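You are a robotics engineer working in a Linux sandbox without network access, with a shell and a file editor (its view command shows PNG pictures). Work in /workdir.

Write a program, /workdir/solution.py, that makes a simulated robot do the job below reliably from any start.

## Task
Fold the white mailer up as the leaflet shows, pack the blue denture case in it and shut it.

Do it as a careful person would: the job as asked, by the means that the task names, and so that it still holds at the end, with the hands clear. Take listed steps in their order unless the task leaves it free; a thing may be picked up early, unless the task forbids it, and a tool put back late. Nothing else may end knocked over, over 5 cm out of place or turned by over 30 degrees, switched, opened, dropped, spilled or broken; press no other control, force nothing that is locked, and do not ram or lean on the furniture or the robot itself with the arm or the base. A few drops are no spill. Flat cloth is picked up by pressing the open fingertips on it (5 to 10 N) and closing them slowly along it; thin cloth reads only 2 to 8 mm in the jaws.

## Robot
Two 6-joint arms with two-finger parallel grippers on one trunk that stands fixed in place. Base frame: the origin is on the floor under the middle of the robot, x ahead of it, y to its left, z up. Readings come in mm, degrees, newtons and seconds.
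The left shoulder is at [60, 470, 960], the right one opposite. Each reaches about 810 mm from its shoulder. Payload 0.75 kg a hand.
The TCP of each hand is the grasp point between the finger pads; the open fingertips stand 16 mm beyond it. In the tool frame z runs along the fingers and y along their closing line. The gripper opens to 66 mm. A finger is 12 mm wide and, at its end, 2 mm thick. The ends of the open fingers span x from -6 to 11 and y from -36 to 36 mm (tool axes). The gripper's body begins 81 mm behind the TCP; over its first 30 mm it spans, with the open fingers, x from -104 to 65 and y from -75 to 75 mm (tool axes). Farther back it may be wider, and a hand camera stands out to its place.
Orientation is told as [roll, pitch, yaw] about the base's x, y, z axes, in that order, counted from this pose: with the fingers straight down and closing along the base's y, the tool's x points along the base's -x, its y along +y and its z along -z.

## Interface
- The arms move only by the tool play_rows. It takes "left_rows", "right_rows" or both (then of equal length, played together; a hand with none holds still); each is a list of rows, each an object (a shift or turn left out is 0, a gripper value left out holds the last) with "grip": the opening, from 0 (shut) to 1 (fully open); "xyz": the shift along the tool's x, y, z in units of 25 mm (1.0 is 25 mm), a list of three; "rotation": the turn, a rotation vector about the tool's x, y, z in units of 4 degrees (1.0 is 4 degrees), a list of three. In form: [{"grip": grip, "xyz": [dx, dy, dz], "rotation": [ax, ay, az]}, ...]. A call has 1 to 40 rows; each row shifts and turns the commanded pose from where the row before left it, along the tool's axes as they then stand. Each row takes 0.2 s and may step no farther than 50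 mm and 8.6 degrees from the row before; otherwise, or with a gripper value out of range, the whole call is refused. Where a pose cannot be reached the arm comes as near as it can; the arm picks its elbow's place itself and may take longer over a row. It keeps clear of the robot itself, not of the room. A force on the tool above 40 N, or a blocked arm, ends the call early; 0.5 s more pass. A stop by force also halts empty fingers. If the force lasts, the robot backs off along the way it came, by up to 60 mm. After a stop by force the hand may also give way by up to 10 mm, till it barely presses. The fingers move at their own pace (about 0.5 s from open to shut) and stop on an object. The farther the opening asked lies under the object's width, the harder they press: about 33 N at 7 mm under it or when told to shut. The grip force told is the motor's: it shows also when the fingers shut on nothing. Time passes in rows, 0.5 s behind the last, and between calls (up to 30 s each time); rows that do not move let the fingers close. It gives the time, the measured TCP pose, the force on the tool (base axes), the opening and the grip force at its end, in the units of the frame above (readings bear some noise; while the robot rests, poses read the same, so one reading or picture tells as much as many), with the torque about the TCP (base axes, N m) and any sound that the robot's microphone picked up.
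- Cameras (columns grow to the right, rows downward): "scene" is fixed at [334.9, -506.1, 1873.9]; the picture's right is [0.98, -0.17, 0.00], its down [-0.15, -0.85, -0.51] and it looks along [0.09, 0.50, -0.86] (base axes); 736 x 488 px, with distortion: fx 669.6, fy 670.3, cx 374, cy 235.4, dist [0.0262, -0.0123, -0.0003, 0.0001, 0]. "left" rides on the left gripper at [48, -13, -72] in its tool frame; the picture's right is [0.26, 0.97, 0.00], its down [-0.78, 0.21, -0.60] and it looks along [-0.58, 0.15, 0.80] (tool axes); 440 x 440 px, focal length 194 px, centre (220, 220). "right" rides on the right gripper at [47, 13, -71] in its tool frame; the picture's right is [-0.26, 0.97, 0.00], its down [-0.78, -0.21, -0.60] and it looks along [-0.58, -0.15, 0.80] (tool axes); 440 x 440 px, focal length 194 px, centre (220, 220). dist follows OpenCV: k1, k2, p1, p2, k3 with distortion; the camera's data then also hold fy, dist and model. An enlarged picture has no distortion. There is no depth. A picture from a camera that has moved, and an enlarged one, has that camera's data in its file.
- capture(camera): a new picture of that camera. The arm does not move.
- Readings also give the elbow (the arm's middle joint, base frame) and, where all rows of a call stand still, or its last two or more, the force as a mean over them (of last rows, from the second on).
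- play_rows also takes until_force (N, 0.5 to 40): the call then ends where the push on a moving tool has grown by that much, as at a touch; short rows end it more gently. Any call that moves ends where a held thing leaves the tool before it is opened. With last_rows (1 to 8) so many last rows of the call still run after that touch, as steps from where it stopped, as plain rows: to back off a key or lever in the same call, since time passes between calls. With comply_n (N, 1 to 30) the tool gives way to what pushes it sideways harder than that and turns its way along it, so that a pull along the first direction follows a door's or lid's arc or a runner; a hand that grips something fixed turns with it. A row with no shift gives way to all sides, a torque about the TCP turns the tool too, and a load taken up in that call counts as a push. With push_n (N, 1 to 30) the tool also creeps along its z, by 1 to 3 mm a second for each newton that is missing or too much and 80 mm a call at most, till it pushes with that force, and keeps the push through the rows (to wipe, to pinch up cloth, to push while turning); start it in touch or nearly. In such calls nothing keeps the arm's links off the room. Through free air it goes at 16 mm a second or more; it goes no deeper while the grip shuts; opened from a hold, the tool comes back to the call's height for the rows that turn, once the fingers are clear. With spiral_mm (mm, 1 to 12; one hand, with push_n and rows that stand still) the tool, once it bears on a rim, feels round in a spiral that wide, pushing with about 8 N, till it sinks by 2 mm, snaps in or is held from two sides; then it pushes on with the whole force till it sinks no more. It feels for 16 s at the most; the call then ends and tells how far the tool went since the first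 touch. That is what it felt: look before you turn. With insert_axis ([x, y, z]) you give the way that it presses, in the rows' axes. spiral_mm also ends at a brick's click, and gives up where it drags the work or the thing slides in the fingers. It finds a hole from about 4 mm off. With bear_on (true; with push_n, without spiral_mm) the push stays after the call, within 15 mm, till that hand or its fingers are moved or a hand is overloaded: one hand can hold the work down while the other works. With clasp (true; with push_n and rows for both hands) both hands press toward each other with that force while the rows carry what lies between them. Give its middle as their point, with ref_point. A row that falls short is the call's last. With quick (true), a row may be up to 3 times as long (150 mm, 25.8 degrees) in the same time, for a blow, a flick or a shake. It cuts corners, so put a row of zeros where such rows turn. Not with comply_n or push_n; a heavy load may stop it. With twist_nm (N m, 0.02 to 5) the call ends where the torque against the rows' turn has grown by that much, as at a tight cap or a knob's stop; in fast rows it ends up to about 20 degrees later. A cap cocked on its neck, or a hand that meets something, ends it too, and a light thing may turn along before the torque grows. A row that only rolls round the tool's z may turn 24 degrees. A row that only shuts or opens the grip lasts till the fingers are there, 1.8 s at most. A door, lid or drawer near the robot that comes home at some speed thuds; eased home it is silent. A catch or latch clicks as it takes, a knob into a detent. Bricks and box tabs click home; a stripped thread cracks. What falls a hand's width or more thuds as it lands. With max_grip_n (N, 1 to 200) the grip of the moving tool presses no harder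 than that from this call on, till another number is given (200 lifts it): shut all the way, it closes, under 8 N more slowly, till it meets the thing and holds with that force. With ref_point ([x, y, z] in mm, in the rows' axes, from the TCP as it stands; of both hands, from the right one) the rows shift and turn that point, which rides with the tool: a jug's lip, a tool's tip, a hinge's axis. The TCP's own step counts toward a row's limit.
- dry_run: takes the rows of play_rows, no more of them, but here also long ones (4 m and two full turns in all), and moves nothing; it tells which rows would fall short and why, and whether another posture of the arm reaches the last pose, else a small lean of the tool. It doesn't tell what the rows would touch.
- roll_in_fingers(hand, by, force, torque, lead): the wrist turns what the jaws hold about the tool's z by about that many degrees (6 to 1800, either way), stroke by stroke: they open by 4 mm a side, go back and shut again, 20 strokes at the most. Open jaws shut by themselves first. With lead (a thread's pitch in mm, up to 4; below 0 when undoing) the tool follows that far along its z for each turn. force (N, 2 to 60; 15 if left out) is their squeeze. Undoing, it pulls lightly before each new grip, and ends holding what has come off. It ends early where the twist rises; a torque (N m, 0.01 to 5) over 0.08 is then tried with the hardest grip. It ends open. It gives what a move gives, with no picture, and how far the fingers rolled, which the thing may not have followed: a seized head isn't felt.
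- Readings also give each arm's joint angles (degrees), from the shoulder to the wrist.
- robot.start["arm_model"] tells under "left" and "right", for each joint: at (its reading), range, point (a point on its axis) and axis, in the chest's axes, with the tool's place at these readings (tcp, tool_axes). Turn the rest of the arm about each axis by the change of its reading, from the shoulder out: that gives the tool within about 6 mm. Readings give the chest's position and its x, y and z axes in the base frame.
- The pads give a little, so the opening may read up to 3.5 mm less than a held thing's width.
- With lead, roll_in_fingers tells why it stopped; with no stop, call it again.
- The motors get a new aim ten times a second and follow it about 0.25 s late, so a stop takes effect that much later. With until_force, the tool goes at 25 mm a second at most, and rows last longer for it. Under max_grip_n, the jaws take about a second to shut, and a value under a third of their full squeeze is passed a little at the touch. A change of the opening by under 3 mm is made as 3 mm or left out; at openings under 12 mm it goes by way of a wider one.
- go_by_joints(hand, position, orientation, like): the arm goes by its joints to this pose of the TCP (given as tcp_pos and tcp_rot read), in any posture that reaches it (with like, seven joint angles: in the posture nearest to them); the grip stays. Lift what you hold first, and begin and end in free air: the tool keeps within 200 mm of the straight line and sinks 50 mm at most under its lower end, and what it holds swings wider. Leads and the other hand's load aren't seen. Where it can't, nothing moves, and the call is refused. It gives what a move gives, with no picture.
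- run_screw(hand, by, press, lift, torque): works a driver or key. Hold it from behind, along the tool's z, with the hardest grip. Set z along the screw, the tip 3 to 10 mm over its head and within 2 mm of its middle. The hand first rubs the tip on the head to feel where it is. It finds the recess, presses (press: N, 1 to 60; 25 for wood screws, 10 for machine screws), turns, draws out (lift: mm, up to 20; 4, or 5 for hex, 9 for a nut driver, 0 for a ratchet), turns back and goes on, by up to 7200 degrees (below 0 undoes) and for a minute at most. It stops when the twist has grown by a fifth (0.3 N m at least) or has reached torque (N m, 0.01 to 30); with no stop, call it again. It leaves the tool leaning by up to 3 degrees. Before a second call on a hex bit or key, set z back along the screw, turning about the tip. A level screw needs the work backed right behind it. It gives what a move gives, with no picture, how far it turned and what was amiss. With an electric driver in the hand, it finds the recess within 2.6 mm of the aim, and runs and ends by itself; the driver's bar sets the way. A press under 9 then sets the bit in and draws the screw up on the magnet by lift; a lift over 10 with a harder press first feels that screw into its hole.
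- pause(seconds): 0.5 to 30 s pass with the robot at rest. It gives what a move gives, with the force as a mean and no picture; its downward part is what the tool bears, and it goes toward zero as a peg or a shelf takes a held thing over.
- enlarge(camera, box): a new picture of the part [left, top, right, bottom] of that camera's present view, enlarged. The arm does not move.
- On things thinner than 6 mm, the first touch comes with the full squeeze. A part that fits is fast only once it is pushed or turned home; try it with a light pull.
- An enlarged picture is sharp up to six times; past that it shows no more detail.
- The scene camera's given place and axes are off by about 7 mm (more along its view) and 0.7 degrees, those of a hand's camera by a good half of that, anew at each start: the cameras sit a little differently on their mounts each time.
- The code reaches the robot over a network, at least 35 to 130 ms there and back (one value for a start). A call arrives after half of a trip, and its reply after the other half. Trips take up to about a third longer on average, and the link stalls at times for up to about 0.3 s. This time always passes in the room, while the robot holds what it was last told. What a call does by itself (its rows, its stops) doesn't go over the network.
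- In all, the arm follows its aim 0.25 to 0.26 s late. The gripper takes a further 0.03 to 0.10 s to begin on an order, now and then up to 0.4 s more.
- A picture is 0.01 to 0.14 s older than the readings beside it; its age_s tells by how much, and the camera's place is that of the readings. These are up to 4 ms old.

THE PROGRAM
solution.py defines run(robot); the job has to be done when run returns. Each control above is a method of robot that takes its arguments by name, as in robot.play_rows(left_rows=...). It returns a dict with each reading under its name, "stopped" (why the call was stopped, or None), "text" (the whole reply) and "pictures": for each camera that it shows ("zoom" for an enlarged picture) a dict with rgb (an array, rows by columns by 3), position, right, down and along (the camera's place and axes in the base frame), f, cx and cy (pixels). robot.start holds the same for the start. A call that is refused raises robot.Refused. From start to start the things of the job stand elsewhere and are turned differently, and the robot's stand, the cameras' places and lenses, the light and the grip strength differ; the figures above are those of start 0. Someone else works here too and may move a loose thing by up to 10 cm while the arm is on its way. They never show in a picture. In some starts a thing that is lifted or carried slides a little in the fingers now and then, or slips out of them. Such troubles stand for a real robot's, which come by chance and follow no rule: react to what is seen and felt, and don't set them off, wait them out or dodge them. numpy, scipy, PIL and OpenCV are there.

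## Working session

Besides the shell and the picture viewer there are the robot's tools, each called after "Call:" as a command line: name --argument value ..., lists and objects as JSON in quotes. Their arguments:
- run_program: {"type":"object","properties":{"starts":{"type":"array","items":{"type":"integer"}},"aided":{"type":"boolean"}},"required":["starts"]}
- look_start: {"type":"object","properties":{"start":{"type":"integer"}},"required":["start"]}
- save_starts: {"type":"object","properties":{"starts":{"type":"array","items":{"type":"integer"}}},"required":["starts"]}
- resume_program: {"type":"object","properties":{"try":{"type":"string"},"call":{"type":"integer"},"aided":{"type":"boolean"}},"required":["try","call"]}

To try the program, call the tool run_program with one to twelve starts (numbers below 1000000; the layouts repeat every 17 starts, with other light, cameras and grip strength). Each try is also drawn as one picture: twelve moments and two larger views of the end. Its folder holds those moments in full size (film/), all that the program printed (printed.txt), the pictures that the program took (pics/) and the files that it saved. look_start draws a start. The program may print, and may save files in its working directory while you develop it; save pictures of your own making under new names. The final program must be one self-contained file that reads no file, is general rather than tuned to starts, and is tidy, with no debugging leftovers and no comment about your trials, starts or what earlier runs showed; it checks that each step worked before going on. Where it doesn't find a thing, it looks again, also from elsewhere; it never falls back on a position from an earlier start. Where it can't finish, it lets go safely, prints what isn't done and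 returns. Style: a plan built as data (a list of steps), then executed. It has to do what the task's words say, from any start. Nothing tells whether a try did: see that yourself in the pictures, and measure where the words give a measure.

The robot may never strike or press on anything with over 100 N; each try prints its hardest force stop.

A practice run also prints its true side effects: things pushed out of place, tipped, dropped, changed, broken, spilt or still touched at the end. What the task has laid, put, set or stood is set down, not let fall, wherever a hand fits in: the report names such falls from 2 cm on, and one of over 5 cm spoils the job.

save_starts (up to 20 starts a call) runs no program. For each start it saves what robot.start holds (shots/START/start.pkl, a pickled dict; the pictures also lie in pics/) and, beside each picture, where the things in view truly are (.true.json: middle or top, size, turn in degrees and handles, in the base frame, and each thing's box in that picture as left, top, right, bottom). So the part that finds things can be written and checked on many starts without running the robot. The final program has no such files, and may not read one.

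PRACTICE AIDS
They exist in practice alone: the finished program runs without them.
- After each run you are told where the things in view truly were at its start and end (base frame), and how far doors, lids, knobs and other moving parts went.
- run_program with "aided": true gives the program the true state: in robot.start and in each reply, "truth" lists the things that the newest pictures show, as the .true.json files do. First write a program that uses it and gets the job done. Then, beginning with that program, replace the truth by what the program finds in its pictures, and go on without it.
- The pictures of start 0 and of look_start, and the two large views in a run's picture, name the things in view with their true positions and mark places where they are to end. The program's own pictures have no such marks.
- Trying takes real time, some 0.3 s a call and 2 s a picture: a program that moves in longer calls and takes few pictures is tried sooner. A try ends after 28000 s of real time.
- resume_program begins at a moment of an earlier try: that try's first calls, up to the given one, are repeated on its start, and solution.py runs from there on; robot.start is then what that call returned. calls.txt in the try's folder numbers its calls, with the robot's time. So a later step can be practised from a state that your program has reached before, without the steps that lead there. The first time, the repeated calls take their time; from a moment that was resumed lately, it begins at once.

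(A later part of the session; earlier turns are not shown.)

```bash
cd /workdir && ls && wc -l src/*.py && cat src/h_steps.py
```

```text
dev
dump.py
final_v1.py
geo.py
mk.sh
pics
rect.py
runs
shots
solution.py
src
src_067
start0
   262 src/a_geom.py
   102 src/b_model.py
   247 src/c_arm.py
   253 src/d_eye.py
   208 src/e_ashape.py
   182 src/e_cal.py
   167 src/f_room.py
   243 src/g_job.py
   636 src/h_steps.py
   248 src/i_plan.py
  2548 total


# ---------------------------------------------------------------- sliding things into place

def dragging(tools, force):
    """Way points that press down and lean against the friction of what is slid along."""
    return [Way(b, force * (0.3 * unit(b[:3, 3] - a[:3, 3] + 1e-6) - UP), pace=99.0) for a, b in zip(tools, tools[1:])]


def slide_blank(bench, goal):
    """One stroke of both hands toward a goal."""
    start = bench.box
    end, hands = bench.room.blank_stroke(start, bench.room.blank_route(start, goal)[1])
    poses = between(start, end, int(max(1, np.max(np.divide(gap(start, end), (10, 3))))))
    tools = {hand: [touching(place(at, (*spot, CARD)), axes) for at in poses] for hand, (spot, axes) in hands.items()}
    for hand in HANDS:
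        bench.press(hand, tools[hand][0], 6)
    bench.confirm(14)
    bench.rig.follow_together({hand: dragging(tools[hand], 6) for hand in HANDS}, 3, 3)
    bench.box = end
    for hand in HANDS:
        bench.unpress(hand)


def confirm_case(bench, hand):
    case = bench.case
    if not bench.see_case(bench.eyes.hand_view(hand)):
        raise Failure("the case is not where it was")
    turned = wrap(2 * (bearing(bench.case[:, 0]) - bearing(case[:, 0]))) / 2
    bench.case = level(*bench.case[:3, 3], bearing(case[:, 0]) + turned)
    if gap(case, bench.case)[0] > 10 or abs(turned) > 12:
        raise Failure("the case has been moved")


def drag_case(bench, goal, first, hand, opening):
    start = bench.case
    bench.press(hand, first, 8, opening, lambda: confirm_case(bench, hand))
    if bench.rig.arms[hand].miss()[2] > 8:
        raise Failure("the fingers have missed the case")
    poses = between(start, goal, int(max(2, np.max(np.divide(gap(start, goal), (8, 4))))))
    bench.rig.follow(hand, dragging([at @ inverse(start) @ first for at in poses], 8), 3)
    bench.unpress(hand)


def sliding_to(bench, goal, tall, wanted):
    """The action that steers the case to a pose, if a hand has the wanted room for it."""
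    least, tools, hand = bench.room.case_stroke(bench.case, goal, tall)
    return partial(drag_case, bench, goal, tools[0], hand, 38.0) if least > wanted else None


def pulling(bench, free, tall):
    """The action that draws the case nearer, where it lies too far off to be steered."""
    pull = bench.room.case_pull(bench.case, free, tall)
    return pull and partial(drag_case, bench, *pull, 14.0)


def clear_case(bench):
    goal, tall = bench.room.case_parking(bench.case, bench.box), box_points(bench.box, bench.angles)
    action = None if goal is None else sliding_to(bench, goal, tall, -5)
    action = action or pulling(bench, bench.room.free_round(bench.box), tall)
    if not action:
        raise Failure("there is no way to a free place for the case")
    action()


# ---------------------------------------------------------------- the front and back walls

def spare_room(bench, hand, tools):
    """The least room that an arm has in some poses."""
    postures = [easy_posture(hand, tool) for tool in tools]
    if any(q is None for q in postures) or np.abs(np.diff(postures, axis=0)).max() > 90:
        return -99.0
    return min(room(hand, q, bench.box[2, 3]) for q in postures)


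FRONT_FOLDS = {  # by the folding hand: its lower finger, its first and last attitude, and the attitude of the other hand
    "right": (-1, (128, 53, 100), (127, 53, 104), (-40, 34, 0)),
    "left": (1, (92, 53, -88), (92, 53, -88), (-105, 37, 0)),
}


def fold_front(bench):
    """The wall overhangs the bench's edge: one finger comes up under it and bends it well past upright."""
    hand = "right" if bench.box[0, 0] > 0 else "left"
    finger, low, high, holding = FRONT_FOLDS[hand]

    def arc(*keys):
        return bench.arc("front", (35, -90), ["front"], keys, finger)

    bench.press(OTHER[hand], bench.resting((-26, 14, CARD), holding), 20)
    first = max(0.0, bench.angles["front"] - 3)
    ways = arc(Key((first,), low, 36), Key((first + 15,), low, 36, 3), Key((140,), high, 36, 4))
    bench.approach(hand, ways[0].tool, [(30, -40, 90), (20, -35, -3), (0, 0, -6)], 36, fingertip(finger, 36))
    bench.expect({"front": 80})
    bench.rig.follow(hand, ways, 3, 4)
    bench.wait(14)
    bench.rig.move(hand, *arc(Key((140,), high, 36), Key((78,), high, 36)))
    bench.withdraw(hand, [(5, -20, 8), (20, -30, 80)])
    bench.unpress(OTHER[hand])


def raise_back(bench):
    """The blank is tipped by its front wall, so that a finger gets under the lid and lifts it."""
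    bench.grip("right", bench.on_front_wall(24, bench.angles["front"], -5, 1))
    bench.look()
    spot, low, high = (-56, 152), (-24, 60, -92), (-42, 60, -30)
    ways = bench.arc("lid", spot, ["back"], [Key((7,), low, 60), Key((15,), low, 60, 0.5), Key((86,), high, 60, 1.5)], 1)
    under, out = bench.at((*spot, 5), attitude(*low), fingertip(1, 60)), -turn_z(low[0])[:, 0]
    stops = [bench.shifted(under, offset) for offset in (100 * out + (0, 0, 70), 75 * out + (0, 0, 3))]
    tips = [bench.tipped((-1, 0, 0), np.array([0.0, 251.0, 0.0]), degrees) for degrees in (0, 5, 10, 15)]
    bench.carry("right", tips[1:], 0.6)
    bench.travel("left", stops[0], 60, fingertip(1, 60))
    bench.busy.add("left")
    bench.rig.move("left", Way(stops[1]))
    bench.rig.settle("left")
    bench.rig.move("left", Way(under, pace=12.0))
    bench.carry("right", tips[2::-1], 0.6)
    bench.ungrip("right", rest=False)
    bench.press("right", bench.resting((45, -2, CARD), (120, 23, 120)), 20)
    bench.expect({"back": 47})
    bench.bent.add("lid")
    bench.rig.follow("left", ways, 3, 4)
    bench.wait(10)
    bench.rig.move("left", *bench.arc("lid", spot, ["back"], [Key((86,), high, 60), Key((40,), part_way(low, high, 0.4), 60)], 1))
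    away = bench.backward(bench.rig.arms["left"].aimed)
    bench.withdraw("left", [75 * away, 90 * away + (0, 0, 40)])
    bench.unpress("right")


def fold_back(bench):
    bench.press("right", bench.resting((165, 20, CARD), (128, 38, 0)), 22)
    spot, low, high = (-48, 158), (-41, 67, -14), (-43, 45, -18)
    first = min(bench.angles["back"] - 3, 55)
    ways = bench.arc("lid", spot, ["back"], [Key((first,), low), Key((60,), low, 0, 1.5), Key((145,), high, 0, 2)])
    away = bench.backward(ways[0].tool)
    bench.approach("left", ways[0].tool, [110 * away + (-20, 0, 60), 90 * away + (0, 8, -6), (0, 8, -6)], 0)
    bench.expect({"back": 81})
    bench.rig.follow("left", ways, 3, 4)
    bench.wait(14)
    bench.rig.move("left", *bench.arc("lid", spot, ["back"], [Key((145,), high), Key((76,), part_way(low, high, 0.2))]))
    bench.withdraw("left", [(-20, 15, 0), (-110, 30, 70)])
    bench.unpress("right")


def front_hold(bench, hand):
    side = SIDE[hand]
    return bench.on_front_wall(30 * side, bench.angles["front"], -15 * side, side)


def carry_to(bench, goal):
    """One hand draws the mailer by its front wall to a place, or as far toward it as it can."""
    def spare(hand, end):
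        tool = inverse(bench.box) @ front_hold(bench, hand)
        return min(12.0, spare_room(bench, hand, [at @ tool for at in (raised(bench.box, 80), *between(bench.box, end, 4))]))

    ends = [blend(bench.box, goal, share) for share in (1.0, 0.7, 0.4)]
    end = next((end for end in ends if max(spare(hand, end) for hand in HANDS) > 4), goal)
    hand = max(("right", "left"), key=lambda hand: spare(hand, end))
    bench.grip(hand, front_hold(bench, hand))
    bench.look()
    bench.carry(hand, [raised(at, 1.5) for at in between(bench.box, end, 5)] + [end])
    bench.ungrip(hand)


# ---------------------------------------------------------------- the ears and the side walls

EARS = {  # the spot pushed, three attitudes on the way, and the offsets for coming and for going
    "back": ((111, 76), ((195, 45, 28), (180, 50, 40), (172, 56, 55)), ((60, 15, 90), (30, 8, 15), (0, 4, 0)), (70, -10, 90)),
    "front": ((109, -80), ((172, 40, 180), (180, 40, 180), (186, 40, 180)), ((30, -15, 70), (0, -4, 0)), (40, -10, 70)),
}


def fold_ear(bench, hand, wall):
    ear = f"{hand} {wall} ear"
    spot, attitudes, coming, going = EARS[wall]
    spot, (a, b, c) = sided(spot, hand), (sided_attitude(angles, hand) for angles in attitudes)
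    ways = bench.arc(ear, spot, [ear], [Key((-4,), a), Key((12,), a, 0, 1), Key((85,), b, 0, 1.5), Key((152,), c, 0, 2)])
    bench.approach(hand, ways[0].tool, [sided(offset, hand) for offset in coming], 0)
    bench.expect({ear: 90, "back": bench.angles["back"]})
    bench.rig.follow(hand, ways, 2, 4)
    bench.wait(8)
    bench.rig.move(hand, *bench.arc(ear, spot, [ear], [Key((152,), c), Key((85,), b), Key((76,), b)]))
    bench.withdraw(hand, [sided((20, 0, 15), hand), sided(going, hand)])


def fold_ears(bench, hand):
    bench.grip(OTHER[hand], front_hold(bench, OTHER[hand]))
    bench.bear(OTHER[hand], 10)
    for wall in EARS:
        if not ear_in(bench, hand, wall):
            bench.look()
            fold_ear(bench, hand, wall)
    bench.ungrip(OTHER[hand])


def ear_in(bench, hand, wall):
    return bench.angles[f"{hand} {wall} ear"] > 72


def nudge_back(bench, hand):
    """The back wall has crept outward; pushed upright again, it brings its ears down to the floor."""
    angles = sided_attitude((220, 50, 60), hand)
    ways = bench.arc(hand + " wing", sided((92, 142), hand), ["back"], [Key((58,), angles), Key((93,), angles, 0, 0.5)])
    bench.approach(hand, ways[0].tool, [sided((60, -10, 50), hand), sided((30, 0, 15), hand), (0, 0, 0)], 0)
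    bench.rig.move(hand, *ways)
    bench.expect({"back": 82})
    bench.withdraw(hand, [(0, 20, 0), sided((50, 15, 20), hand)], rest=False)


ROLLING = ((182, 46, 13), (187, 36, -59), (147, 24, -118), (137, 22, -138), (121, 18, -149), (100, 15, -170))


def rolling_ways(bench, hand):
    """One finger raises the side wall and rolls it over the ears, while the other opens to straddle it."""
    a, b, c, d, e, f = (sided_attitude(angles, hand) for angles in ROLLING)
    keys = [Key((17, 6, 6), a, 0, 0.3), Key((88, 10, 8), b, 0, 0.7, -10), Key((90, 20, 10), part_way(b, c, 0.4), 0, 1.4, -14),
            Key((90, 55, 12), c, 66, 2.0, -16), Key((90, 92, 14), d, 66, 3.0, -16), Key((90, 90, 26), d, 66, 1.5, -6),
            Key((90, 90, 45), e, 62, 1.5, -2), Key((90, 90, 72), f, 38, 1.5, 2), Key((90, 88, 77), f, 36, 1.5, 10)]
    creases = side_creases(hand)
    return bench.arc(creases[2], sided((171, -5), hand), creases, keys, -SIDE[hand])


def gathering_ways(bench, hand):
    """For a rolled wall that has sprung out: one finger pushes it upright, and the other comes down on its inner part."""
    wide, e, f = (sided_attitude(angles, hand) for angles in ((146, 32, -122), *ROLLING[4:]))
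    outer = hand + " outer"
    keys = [Key((bench.angles[outer] - 9,), wide, 66, 0, 10), Key((90,), wide, 66, 1.5, 6), Key((90,), part_way(wide, e, 0.5), 50, 1),
            Key((90,), e, 46, 0.5, -8), Key((90,), f, 36, 0, -23)]
    return bench.arc(outer, sided((114, -5), hand), [outer], keys, SIDE[hand])


def get_under_side(bench, hand):
    """The mailer is tipped by its front wall, so that a finger gets under the flat side wall."""
    side, holder = SIDE[hand], OTHER[hand]
    first = rolling_ways(bench, hand)[0].tool
    stops = [bench.shifted(first, sided(offset, hand)) for offset in ((60, 5, 50), (45, 5, -2), (-3, 0, -2))]
    tips = [bench.tipped((-0.7, -side, 0), sided((-FLOOR_X, FLOOR_Y, 0), hand), degrees) for degrees in (0, 5, 10, 16)]
    bench.carry(holder, tips[1:])
    bench.travel(hand, stops[0], 0, fingertip(-side, 0))
    bench.busy.add(hand)
    bench.rig.move(hand, Way(stops[1]), Way(stops[2], pace=15.0))
    bench.rig.settle(hand)
    bench.carry(holder, tips[2::-1])
    bench.bear(holder, 15)
    if bench.angles[hand + " outer"] < 15:
        bench.angles.update(zip(side_creases(hand), (15, 7, 6)))
    bench.look()


def pinch_side(bench, hand):
    """The fingers that straddle the rolled wall pinch it upright, which leads its tab over the floor to the slot.
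    Then they rock inward, so that the inner finger draws the tab down into it."""
    rig, arm, side = bench.rig, bench.rig.arms[hand], SIDE[hand]
    tool = inverse(bench.box) @ arm.aimed

    def pinch(lean, height):
        return bench.at((74.5 * side, place(tool, TIP)[1], height), turn((0, -side, 0), lean) @ tool[:3, :3])

    for height in (14, 10):
        rig.move(hand, Way(pinch(-3, height), opening=36), Way(pinch(-3, height), opening=0), *[Way(pinch(-3, height))] * 4)
        if arm.width < 12.5:
            break
    for lean in (-3, 1, 5, 8, 10):
        if not has_clicked(bench, hand):
            rig.move(hand, *[Way(pinch(lean, height), -13 * UP)] * 2)
    last = arm.aimed
    rig.move(hand, *[Way(last, -4 * UP)] * 2, Way(last, -4 * UP, opening=30), Way(last), Way(pinch(0, height + 3)))
    bench.withdraw(hand, [70 * bench.backward(tool)])


def has_clicked(bench, hand):
    return bench.rig.clicks > bench.clicks_before[hand]


def roll_side(bench, hand):
    holder, bench.clicks_before[hand] = OTHER[hand], bench.rig.clicks
    bench.pressed.discard(hand)
    if bench.angles["back"] < 80:
        bench.bear(holder, 10)
        nudge_back(bench, hand)
        bench.bear(holder, 0)
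    if bench.angles[hand + " top"] + bench.angles[hand + " inner"] < 60:
        get_under_side(bench, hand)
        ways = rolling_ways(bench, hand)
    else:
        bench.bear(holder, 15)
        bench.look()
        ways = gathering_ways(bench, hand)
        away = bench.backward(ways[0].tool)
        bench.approach(hand, ways[0].tool, [90 * away, 5 * away], 66, fingertip(SIDE[hand], 66))
    bench.expect({**dict(zip(side_creases(hand), LOCKED)), "back": 89})
    bench.rig.follow(hand, ways, 3, 3)
    pinch_side(bench, hand)
    bench.look()


def fold_side(bench, hand):
    side, holder = SIDE[hand], OTHER[hand]
    bench.grip(holder, bench.on_front_wall(-40 * side, bench.angles["front"], 21 * side, -side, 35))
    bench.angles["front"] = 89
    bench.rig.move(holder, Way(bench.on_front_wall(-40 * side, 89, 21 * side, -side, 35)))
    if not is_locked(bench.angles, hand):
        roll_side(bench, hand)
    if is_locked(bench.angles, hand):
        press_top(bench, hand)
        leave_top(bench, hand)
    bench.ungrip(holder)


def press_top(bench, hand):
    """Lay the shut fingers across a side wall's top and press on it, harder and harder until its tab has clicked home."""
    rig, side, axes = bench.rig, SIDE[hand], attitude(*sided_attitude((172, 50, 0), hand))
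    edges = (finger_edges(0, 0, np.arange(0, 40, 0.5)) - TIP) @ axes.T + (62 * side, -16, 0)
    top = bench.at((62 * side, -16, 56.3 - edges[np.abs(side * edges[:, 0] - 75) < 5, 2].min()), axes)
< truncated lines 341-365 >
    press_top(bench, "left")
    bench.look()
    start = bench.angles["lid"], bench.angles["tuck"]
    bench.grip("right", on_tuck(bench, *start).tool, 40, 30)
    bench.expect({"tuck": 66})
    bench.angles["lid"] = -10
    bench.rig.follow("right", [on_tuck(bench, *part_way(start, (-29, 120), t)) for t in np.linspace(0, 1, 15)], 3, 4)
    bench.wait(8)
    bench.rig.move("right", *(on_tuck(bench, *part_way((-29, 120), (-14, 68), t)) for t in np.linspace(0, 1, 7)))
    bench.ungrip("right", 30, 60)
    leave_top(bench, "left")


def grip_on_case(lean, height, roll=180):
    """The tool's pose in the case's frame, with the fingers on its long sides and their tips at a height."""
    axes = attitude(90, lean, roll)
    return pose(axes, height * UP - axes @ TIP)


CASE_GRIP = grip_on_case(25, 13)
CASE_MIDDLE = np.array([0.0, 3.5])
INTO_BOX = ((105, -17, 69), (0, -17, 67), (0, -6, 60), (0, -2, 33), (0, 3, CARD))


def can_carry(bench, cases, grip, tall):
    """Whether the right hand can take the case through some poses in one smooth move, clear of the mailer."""
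    poses = [at for a, b in zip(cases, cases[1:]) for at in between(a, b, 4)]
    postures = [easy_posture("right", at @ grip) for at in poses]
    if any(q is None for q in postures) or np.abs(np.diff(postures, axis=0)).max() > 60:
        return False
    return all(room("right", q, bench.room.height + 20) > 2 and hand_gap(at @ grip, tall) > 10
               and (np.abs(place(inverse(at), tall) - (0, 0, 14)) > (34, 45, 20)).any(1).all() for q, at in zip(postures, poses))


def way_to_box(bench, case, tall):
    """Poses by which the case is carried round the lid to the box's right wall; None if it cannot be taken as it lies."""
    x, y, height = INTO_BOX[0]
    corner = bench.box @ level(np.clip(place(inverse(bench.box), case[:3, 3])[0] - 10, x, 170), 5, height, 0)
    for flip in (0, 180):
        start = slid(case, (0, 0, flip))
        cases = [start, raised(start, height), corner, bench.box @ level(x, y, height, 0)]
        if can_carry(bench, cases, CASE_GRIP, tall):
            return cases
    return None


def lifting_to(bench, goal, tall):
    """The action that lifts the case over to another pose on the bench, if there is a grip for it."""
    cases = [raised(bench.case, 80), bench.case, goal, raised(goal, 80)]
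    grips = (level(0, 0, 0, flip) @ grip_on_case(lean, 13, roll) for lean in (20, 8, 35) for roll in (0, 180) for flip in (0, 180))
    return next((partial(lift_case, bench, goal, grip) for grip in grips if can_carry(bench, cases, grip, tall)), None)


def packing_places(bench, free):
    """The nearest poses on the bench from which the case can surely be packed."""
    room_, case, tall = bench.room, bench.case, box_points(bench.box, bench.angles)
    turns = [wrap(2 * (bearing(bench.box[:, 0]) - bearing(case[:, 0]) + off)) / 2 for off in (8, -4, -16)]
    places = room_.case_places(case, room_.free_round(bench.box, ["floor", "back"]), turns)
    options = [(at, spare, room_.crowding(free, [case, at], CASE_RING, 10)) for at, spare in places if spare > 8 and in_reach(at, 50)]
    places = sorted(((np.dot(gap(case, at), (1.0, 0.5)) + 4 * max(0.0, 20 - spare) + 3 * max(0.0, 48 - room_.inset(at[:3, 3]))
                      + 6 * crowding, at) for at, spare, crowding in options if crowding < 35), key=lambda option: option[0])
    errors = ((0, 0, 0), (5, 5, 5), (-5, -5, -5), (5, -5, 5), (-5, 5, -5))
    return list(islice((at for _, at in places if all(way_to_box(bench, slid(at, error), tall) for error in errors)), 40))[::3]


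def steering(bench, places, tall):
    """The action that lifts or slides the case to one of some places, turned as it should lie there or nearly so."""
    case = bench.case
    for share in (1.0, 0.5, 0.0):
        goals = [pose(blend(case, at, share)[:3, :3], at[:3, 3]) for at in places]
        goals = [goal for goal in goals if share == 1 or gap(case, goal)[0] > 45 or gap(case, goal)[1] > 15]
        for means, goal in product((lifting_to, partial(sliding_to, wanted=2)), goals):
            action = means(bench, goal, tall)
            if action:
                return action
    return None


def fetch_case(bench):
    """Brings the case toward where it can be packed from; if need be, the mailer first makes way for the hand."""
    free = bench.room.free_round(bench.box, ["floor"])
    ways = partial(steering, bench, packing_places(bench, free)), partial(pulling, bench, free)
    for way, shift in product(ways, (0, 50, 100, 150)):
        aside = slid(bench.box, (-shift, 0, 0))
        action = way(box_points(aside, bench.angles))
        if action:
            if shift:
                carry_to(bench, aside)
                bench.look()
            return action()
    raise Failure("the case is out of reach")


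def holds_case(bench, hand):
    arm = bench.rig.arms[hand]
    return arm.opening == 0 and abs(arm.width - CASE_WIDTH) < 4


def check_hold(bench):
    if not holds_case(bench, "right"):
        raise Failure("the case is not in the fingers")


def take_case(bench, grip):
    """The right hand looks at the case from above and grips it; gives the tool's pose."""
    bench.travel("right", raised(bench.case @ grip, 80), 66)
    confirm_case(bench, "right")
    rig, pick = bench.rig, bench.case @ grip
    bench.busy.add("right")
    rig.move("right", Way(raised(pick, 30)))
    rig.settle("right")
    confirm_case(bench, "right")
    rig.move("right", Way(pick, pace=10.0))
    rig.move("right", Way(pick, opening=0), *[Way(pick)] * 5, max_grip_n=15)
    check_hold(bench)
    bench.taken_from = pick
    return pick


def set_case_down(bench, tool):
    check_hold(bench)
    bench.rig.settle("right")
    bench.rig.move("right", Way(raised(tool, 1), pace=8.0), Way(tool))
    if bench.rig.arms["right"].miss()[2] < -16 and tool is not bench.taken_from:
        raise Failure("the case has come down on something")
    bench.taken_from = None
    bench.rig.move("right", Way(tool, opening=66), Way(tool), Way(tool), max_grip_n=200)


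def into_box(bench):
    return [bench.box @ level(*spot, 0) @ CASE_GRIP for spot in INTO_BOX]


def put_case_back(bench):
    tool, pick = bench.rig.arms["right"].aimed, bench.taken_from
    out = [at for at in into_box(bench)[::-1] if at[2, 3] > tool[2, 3] - 3 and bench.in_box(tool)]
    out = out or [raised(tool, max(0.0, pick[2, 3] + 70 - tool[2, 3]))]
    bench.rig.move("right", *(Way(at) for at in (*out, raised(pick, 70), raised(pick, 25))))
    set_case_down(bench, pick)


def lift_case(bench, goal, grip):
    pick = take_case(bench, grip)
    bench.rig.move("right", Way(raised(pick, 24), pace=12.0), Way(raised(goal @ grip, 24)))
    set_case_down(bench, goal @ grip)
    bench.withdraw("right", [(0, 0, 80)])


def pack_case(bench):
    cases = way_to_box(bench, bench.case, box_points(bench.box, bench.angles))
    if cases is None:
        return fetch_case(bench)
    pick = take_case(bench, inverse(bench.case) @ cases[0] @ CASE_GRIP)
    bench.rig.move("right", Way(raised(pick, INTO_BOX[0][2]), pace=15.0), Way(cases[2] @ CASE_GRIP))
    bench.look()
    *above, put = into_box(bench)
    bench.rig.settle("right")
    bench.rig.move("right", *(Way(tool) for tool in above))
    set_case_down(bench, put)
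    bench.withdraw("right", [(0, -12, 45), (0, -60, 70)])


def on_case(bench, hand, opening=30, turned=0.0):
    """Two fingertips come down over the packed case; gives the pose in which they touch its top."""
    middle = place(inverse(bench.box) @ bench.case, CASE_HEIGHT * UP)
    top = bench.resting(middle + (0, 2, 0), np.add(sided_attitude((102, 27, 180), hand), (turned, 0, 0)), opening)
    bench.approach(hand, top, [sided((50, -75, 65), hand), sided((10, -30, 50), hand), (0, 0, 8)], opening)
    return top


def leave_case(bench, hand):
    bench.withdraw(hand, [(0, 0, 0), (0, 0, 10), sided((10, -30, 40), hand), sided((50, -75, 55), hand)])


def centre_case(bench, spot, askew):
    """The left fingertips drag the case to the middle of the box, and square to it."""
    turned = np.clip(-askew, -24, 24)
    top = on_case(bench, "left", 42, 8 - turned / 2)
    goal = bench.box @ level(*CASE_MIDDLE, 0, turned) @ level(*-spot, 0, 0) @ inverse(bench.box) @ top
    bench.rig.lean("left", top, -8 * UP)
    bench.rig.follow("left", dragging(between(top, goal, 6), 8))
    leave_case(bench, "left")


def turning_grip(bench, angle, spot, rise=0.0, tilt=None):
    """The left hand's pose round the case when that is turned so far from lying across the box.
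    The farther it is turned, the more the hand has to tilt away from the lid."""
    tilt = 7 * np.sin(np.radians(angle)) ** 6 if tilt is None else tilt
    case = pose(turn((1, 0, 0), tilt) @ turn_z(angle), (*spot, CARD + 26 * np.sin(np.radians(tilt)) + rise))
    return bench.box @ case @ grip_on_case(12, 18)


def leave_box(bench, angle, spot):
    """The left fingers let go of the case, and shut above it so as not to wedge between the walls."""
    def at(dy, rise, tilt):
        return turning_grip(bench, angle, np.add(spot, (0, dy)), rise, tilt)

    rig, down, up = bench.rig, bench.rig.arms["left"].aimed, at(-4.5, 14, 9)
    rig.move("left", Way(down, opening=63), Way(down), Way(down), max_grip_n=200)
    rig.move("left", Way(at(-1, 7, 8), pace=5.0), Way(up, pace=5.0), Way(up), Way(up, opening=0), Way(up), Way(at(-11.5, 10, 20)))
    if rig.arms["left"].width > 2:
        raise Failure("the left fingers have caught on something")
    bench.withdraw("left", [(0, -27, 20), (-20, -70, 55)])


def turn_case(bench):
    """The case goes in across the box, for want of room. Here it is turned to lie along it, clear of the tuck."""
    rig, case = bench.rig, inverse(bench.box) @ bench.case
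    spot, angle = case[:2, 3], wrap(2 * bearing(case[:, 0])) / 2
    if not -33 < angle < 50 or abs(spot[0]) > 16:
        return centre_case(bench, spot, angle if -50 < angle < 50 else angle - 90 * np.sign(angle))
    bench.approach("left", turning_grip(bench, angle, spot - (0, 2), 20, 13), [(-20, -55, 52), (0, -13, 19), (0, 0, 0)], 0)
    over, take = turning_grip(bench, angle, spot, 14, 4), turning_grip(bench, angle, spot)
    rig.move("left", Way(over, pace=8.0), Way(over, opening=66), Way(over), Way(over))
    rig.settle("left")
    rig.move("left", Way(take, pace=8.0))
    rig.move("left", Way(take, opening=0), *[Way(take)] * 5, max_grip_n=15)
    if holds_case(bench, "left"):
        rig.follow("left", [Way(turning_grip(bench, angle + share * (96 - angle), part_way(spot, (7, 9), min(1, 2 * share)), 2))
                            for share in np.linspace(0, 1, 13)], 4, 1)
        angle, spot = 96, (7, 8.5)
        rig.move("left", *[Way(turning_grip(bench, angle, spot, -0.5))] * 2)
    leave_box(bench, angle, spot)


def fold_wing(bench, hand):
    """The push begins low on the wing, or the lid would give way first and jam the wing on the side wall."""
    bench.rig.lean(OTHER[hand], on_case(bench, OTHER[hand]), -20 * UP)
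    bench.look()
    wing, spot = hand + " wing", sided((101, 152), hand)
    a, b, c = (sided_attitude(angles, hand) for angles in ((185, 50, 47), (172, 50, 21), (163, 52, 35)))
    keys = [Key((bench.angles[wing] - 7, bench.angles["lid"]), a, 0, 0, -13), Key((42, -2), part_way(a, b, 0.4), 0, 2, -12),
            Key((90, -6), b, 0, 2), Key((146, -18), c, 0, 1.5)]
    ways = bench.arc(wing, spot, [wing, "lid"], keys, sliding=(0, 1))
    bench.approach(hand, ways[0].tool, [sided((70, 10, 40), hand), sided((40, 8, 15), hand), (0, 5, 0)], 0)
    bench.expect({wing: 86, "lid": -7})
    bench.rig.follow(hand, ways)
    bench.wait(8)
    bench.rig.move(hand, *bench.arc(wing, spot, [wing, "lid"], [Key((146, -18), c), Key((90, -14), b), Key((76, -14), b)]))
    bench.withdraw(hand, [sided((20, 0, 15), hand), sided((70, -10, 50), hand)])
    leave_case(bench, OTHER[hand])


# ---------------------------------------------------------------- shutting the lid

def cupping(lean):
    """The left hand's attitude over the lid: swayed to the left, and leaning toward the back."""
    axes = turn((1, 0, 0), lean) @ attitude(0, 20, 0)
    heading, tilt = bearing(axes[:, 2]), np.degrees(np.arccos(-axes[2, 2]))
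    return heading, tilt, bearing((attitude(heading, tilt, 0).T @ axes)[:, 0])


def cup(bench, x, key):
    """The front fingertip lies on the tuck and the rear one just off the lid; gives the way point and the lean."""
    (lid, tuck), (radius, clear) = key.angles, key.attitude
    frame = bench.frame("lid", lid=lid)
    front = place(bench.frame("tuck", lid=lid, tuck=tuck), (x, TUCK_Y + radius, 0))
    across = -clear - place(inverse(frame), front)[2]
    chord = across * frame[:3, 2] - np.sqrt(max(key.opening ** 2 - across ** 2, 0)) * frame[:3, 1]
    lean = max(4, np.degrees(np.arctan2(chord[2], chord[1]))) if lid > 5 else 5
    tool = bench.at(front + (0, 0, 2), attitude(*cupping(lean)), fingertip(-1, key.opening))
    return Way(tool, -key.force * bench.box[:3, :3] @ frame[:3, 1], 12.0, key.opening), lean


def hold_side(bench):
    axes = attitude(180, 37, 180)
    ends = (finger_edges(0, 30, np.zeros(1)) - TIP) @ axes.T
    top = bench.at((80, -22, 55) - ends[ends[:, 2] < ends[:, 2].min() + 0.01].mean(0), axes)
    bench.approach("right", top, [(50, -10, 40), (0, 0, 8)], 30)
    bench.rig.lean("right", top, bench.box[:3, :3] @ (-4, 0, -15))


CUPPING = (((0, 76), (30, 5)), ((12, 110), (30, 5)), ((30, 117), (30, 4)), ((45, 119), (30, 2)), ((62, 118), (29, 1)),
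           ((69, 112), (25, 0)), ((77, 100), (17, -1)))


def shut_lid(bench):
    """The open fingers cup the tuck and lead it in behind the front wall; then one presses the lid down."""
    hold_side(bench)
    bench.look()
    rig, x, lid, tuck = bench.rig, -12, bench.angles["lid"], bench.angles["tuck"]
    stages = [(angles, spots) for angles, spots in CUPPING if angles[0] > lid + 4] or CUPPING[-1:]
    keys = [Key((lid, tuck - 8), stages[0][1], 36)] + [Key(angles, spots, 36, 2) for angles, spots in stages]
    ways, leans = zip(*(cup(bench, x, key) for key in between_keys(keys)))
    bench.approach("left", ways[0].tool, [(0, -30, 30), (0, 0, 5)], 36, fingertip(-1, 36))
    bench.expect({"lid": 90, "tuck": 90})
    rig.follow("left", ways)
    spot = x, place(inverse(bench.box @ bench.frame("lid", lid=77)) @ ways[-1].tool, fingertip(1, 36))[1]
    rig.arms["left"].point = fingertip(1, 66)
    keys = [Key((angle,), cupping(leans[-1] - less), opening, 2)
            for angle, less, opening in ((78, 0, 36), (78, 3, 46), (78, 6, 56), (79, 8, 66))] + [Key((91,), cupping(6), 66, 4)]
    ways = [bench.touch("lid", spot, {"lid": key.angles[0]}, key, 1) for key in between_keys(keys, 4)]
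    rig.follow("left", ways, 2, 8)
    for force in (10, 18):
        rig.move("left", *[Way(ways[-1].tool, -force * UP)] * 3)
    bench.withdraw("left", [(0, 0, 0), (0, 0, 8), (0, 0, 38), (0, -30, 118)])
    bench.withdraw("right", [(0, 0, 0), (3, 0, 10), (50, -10, 40)])
```

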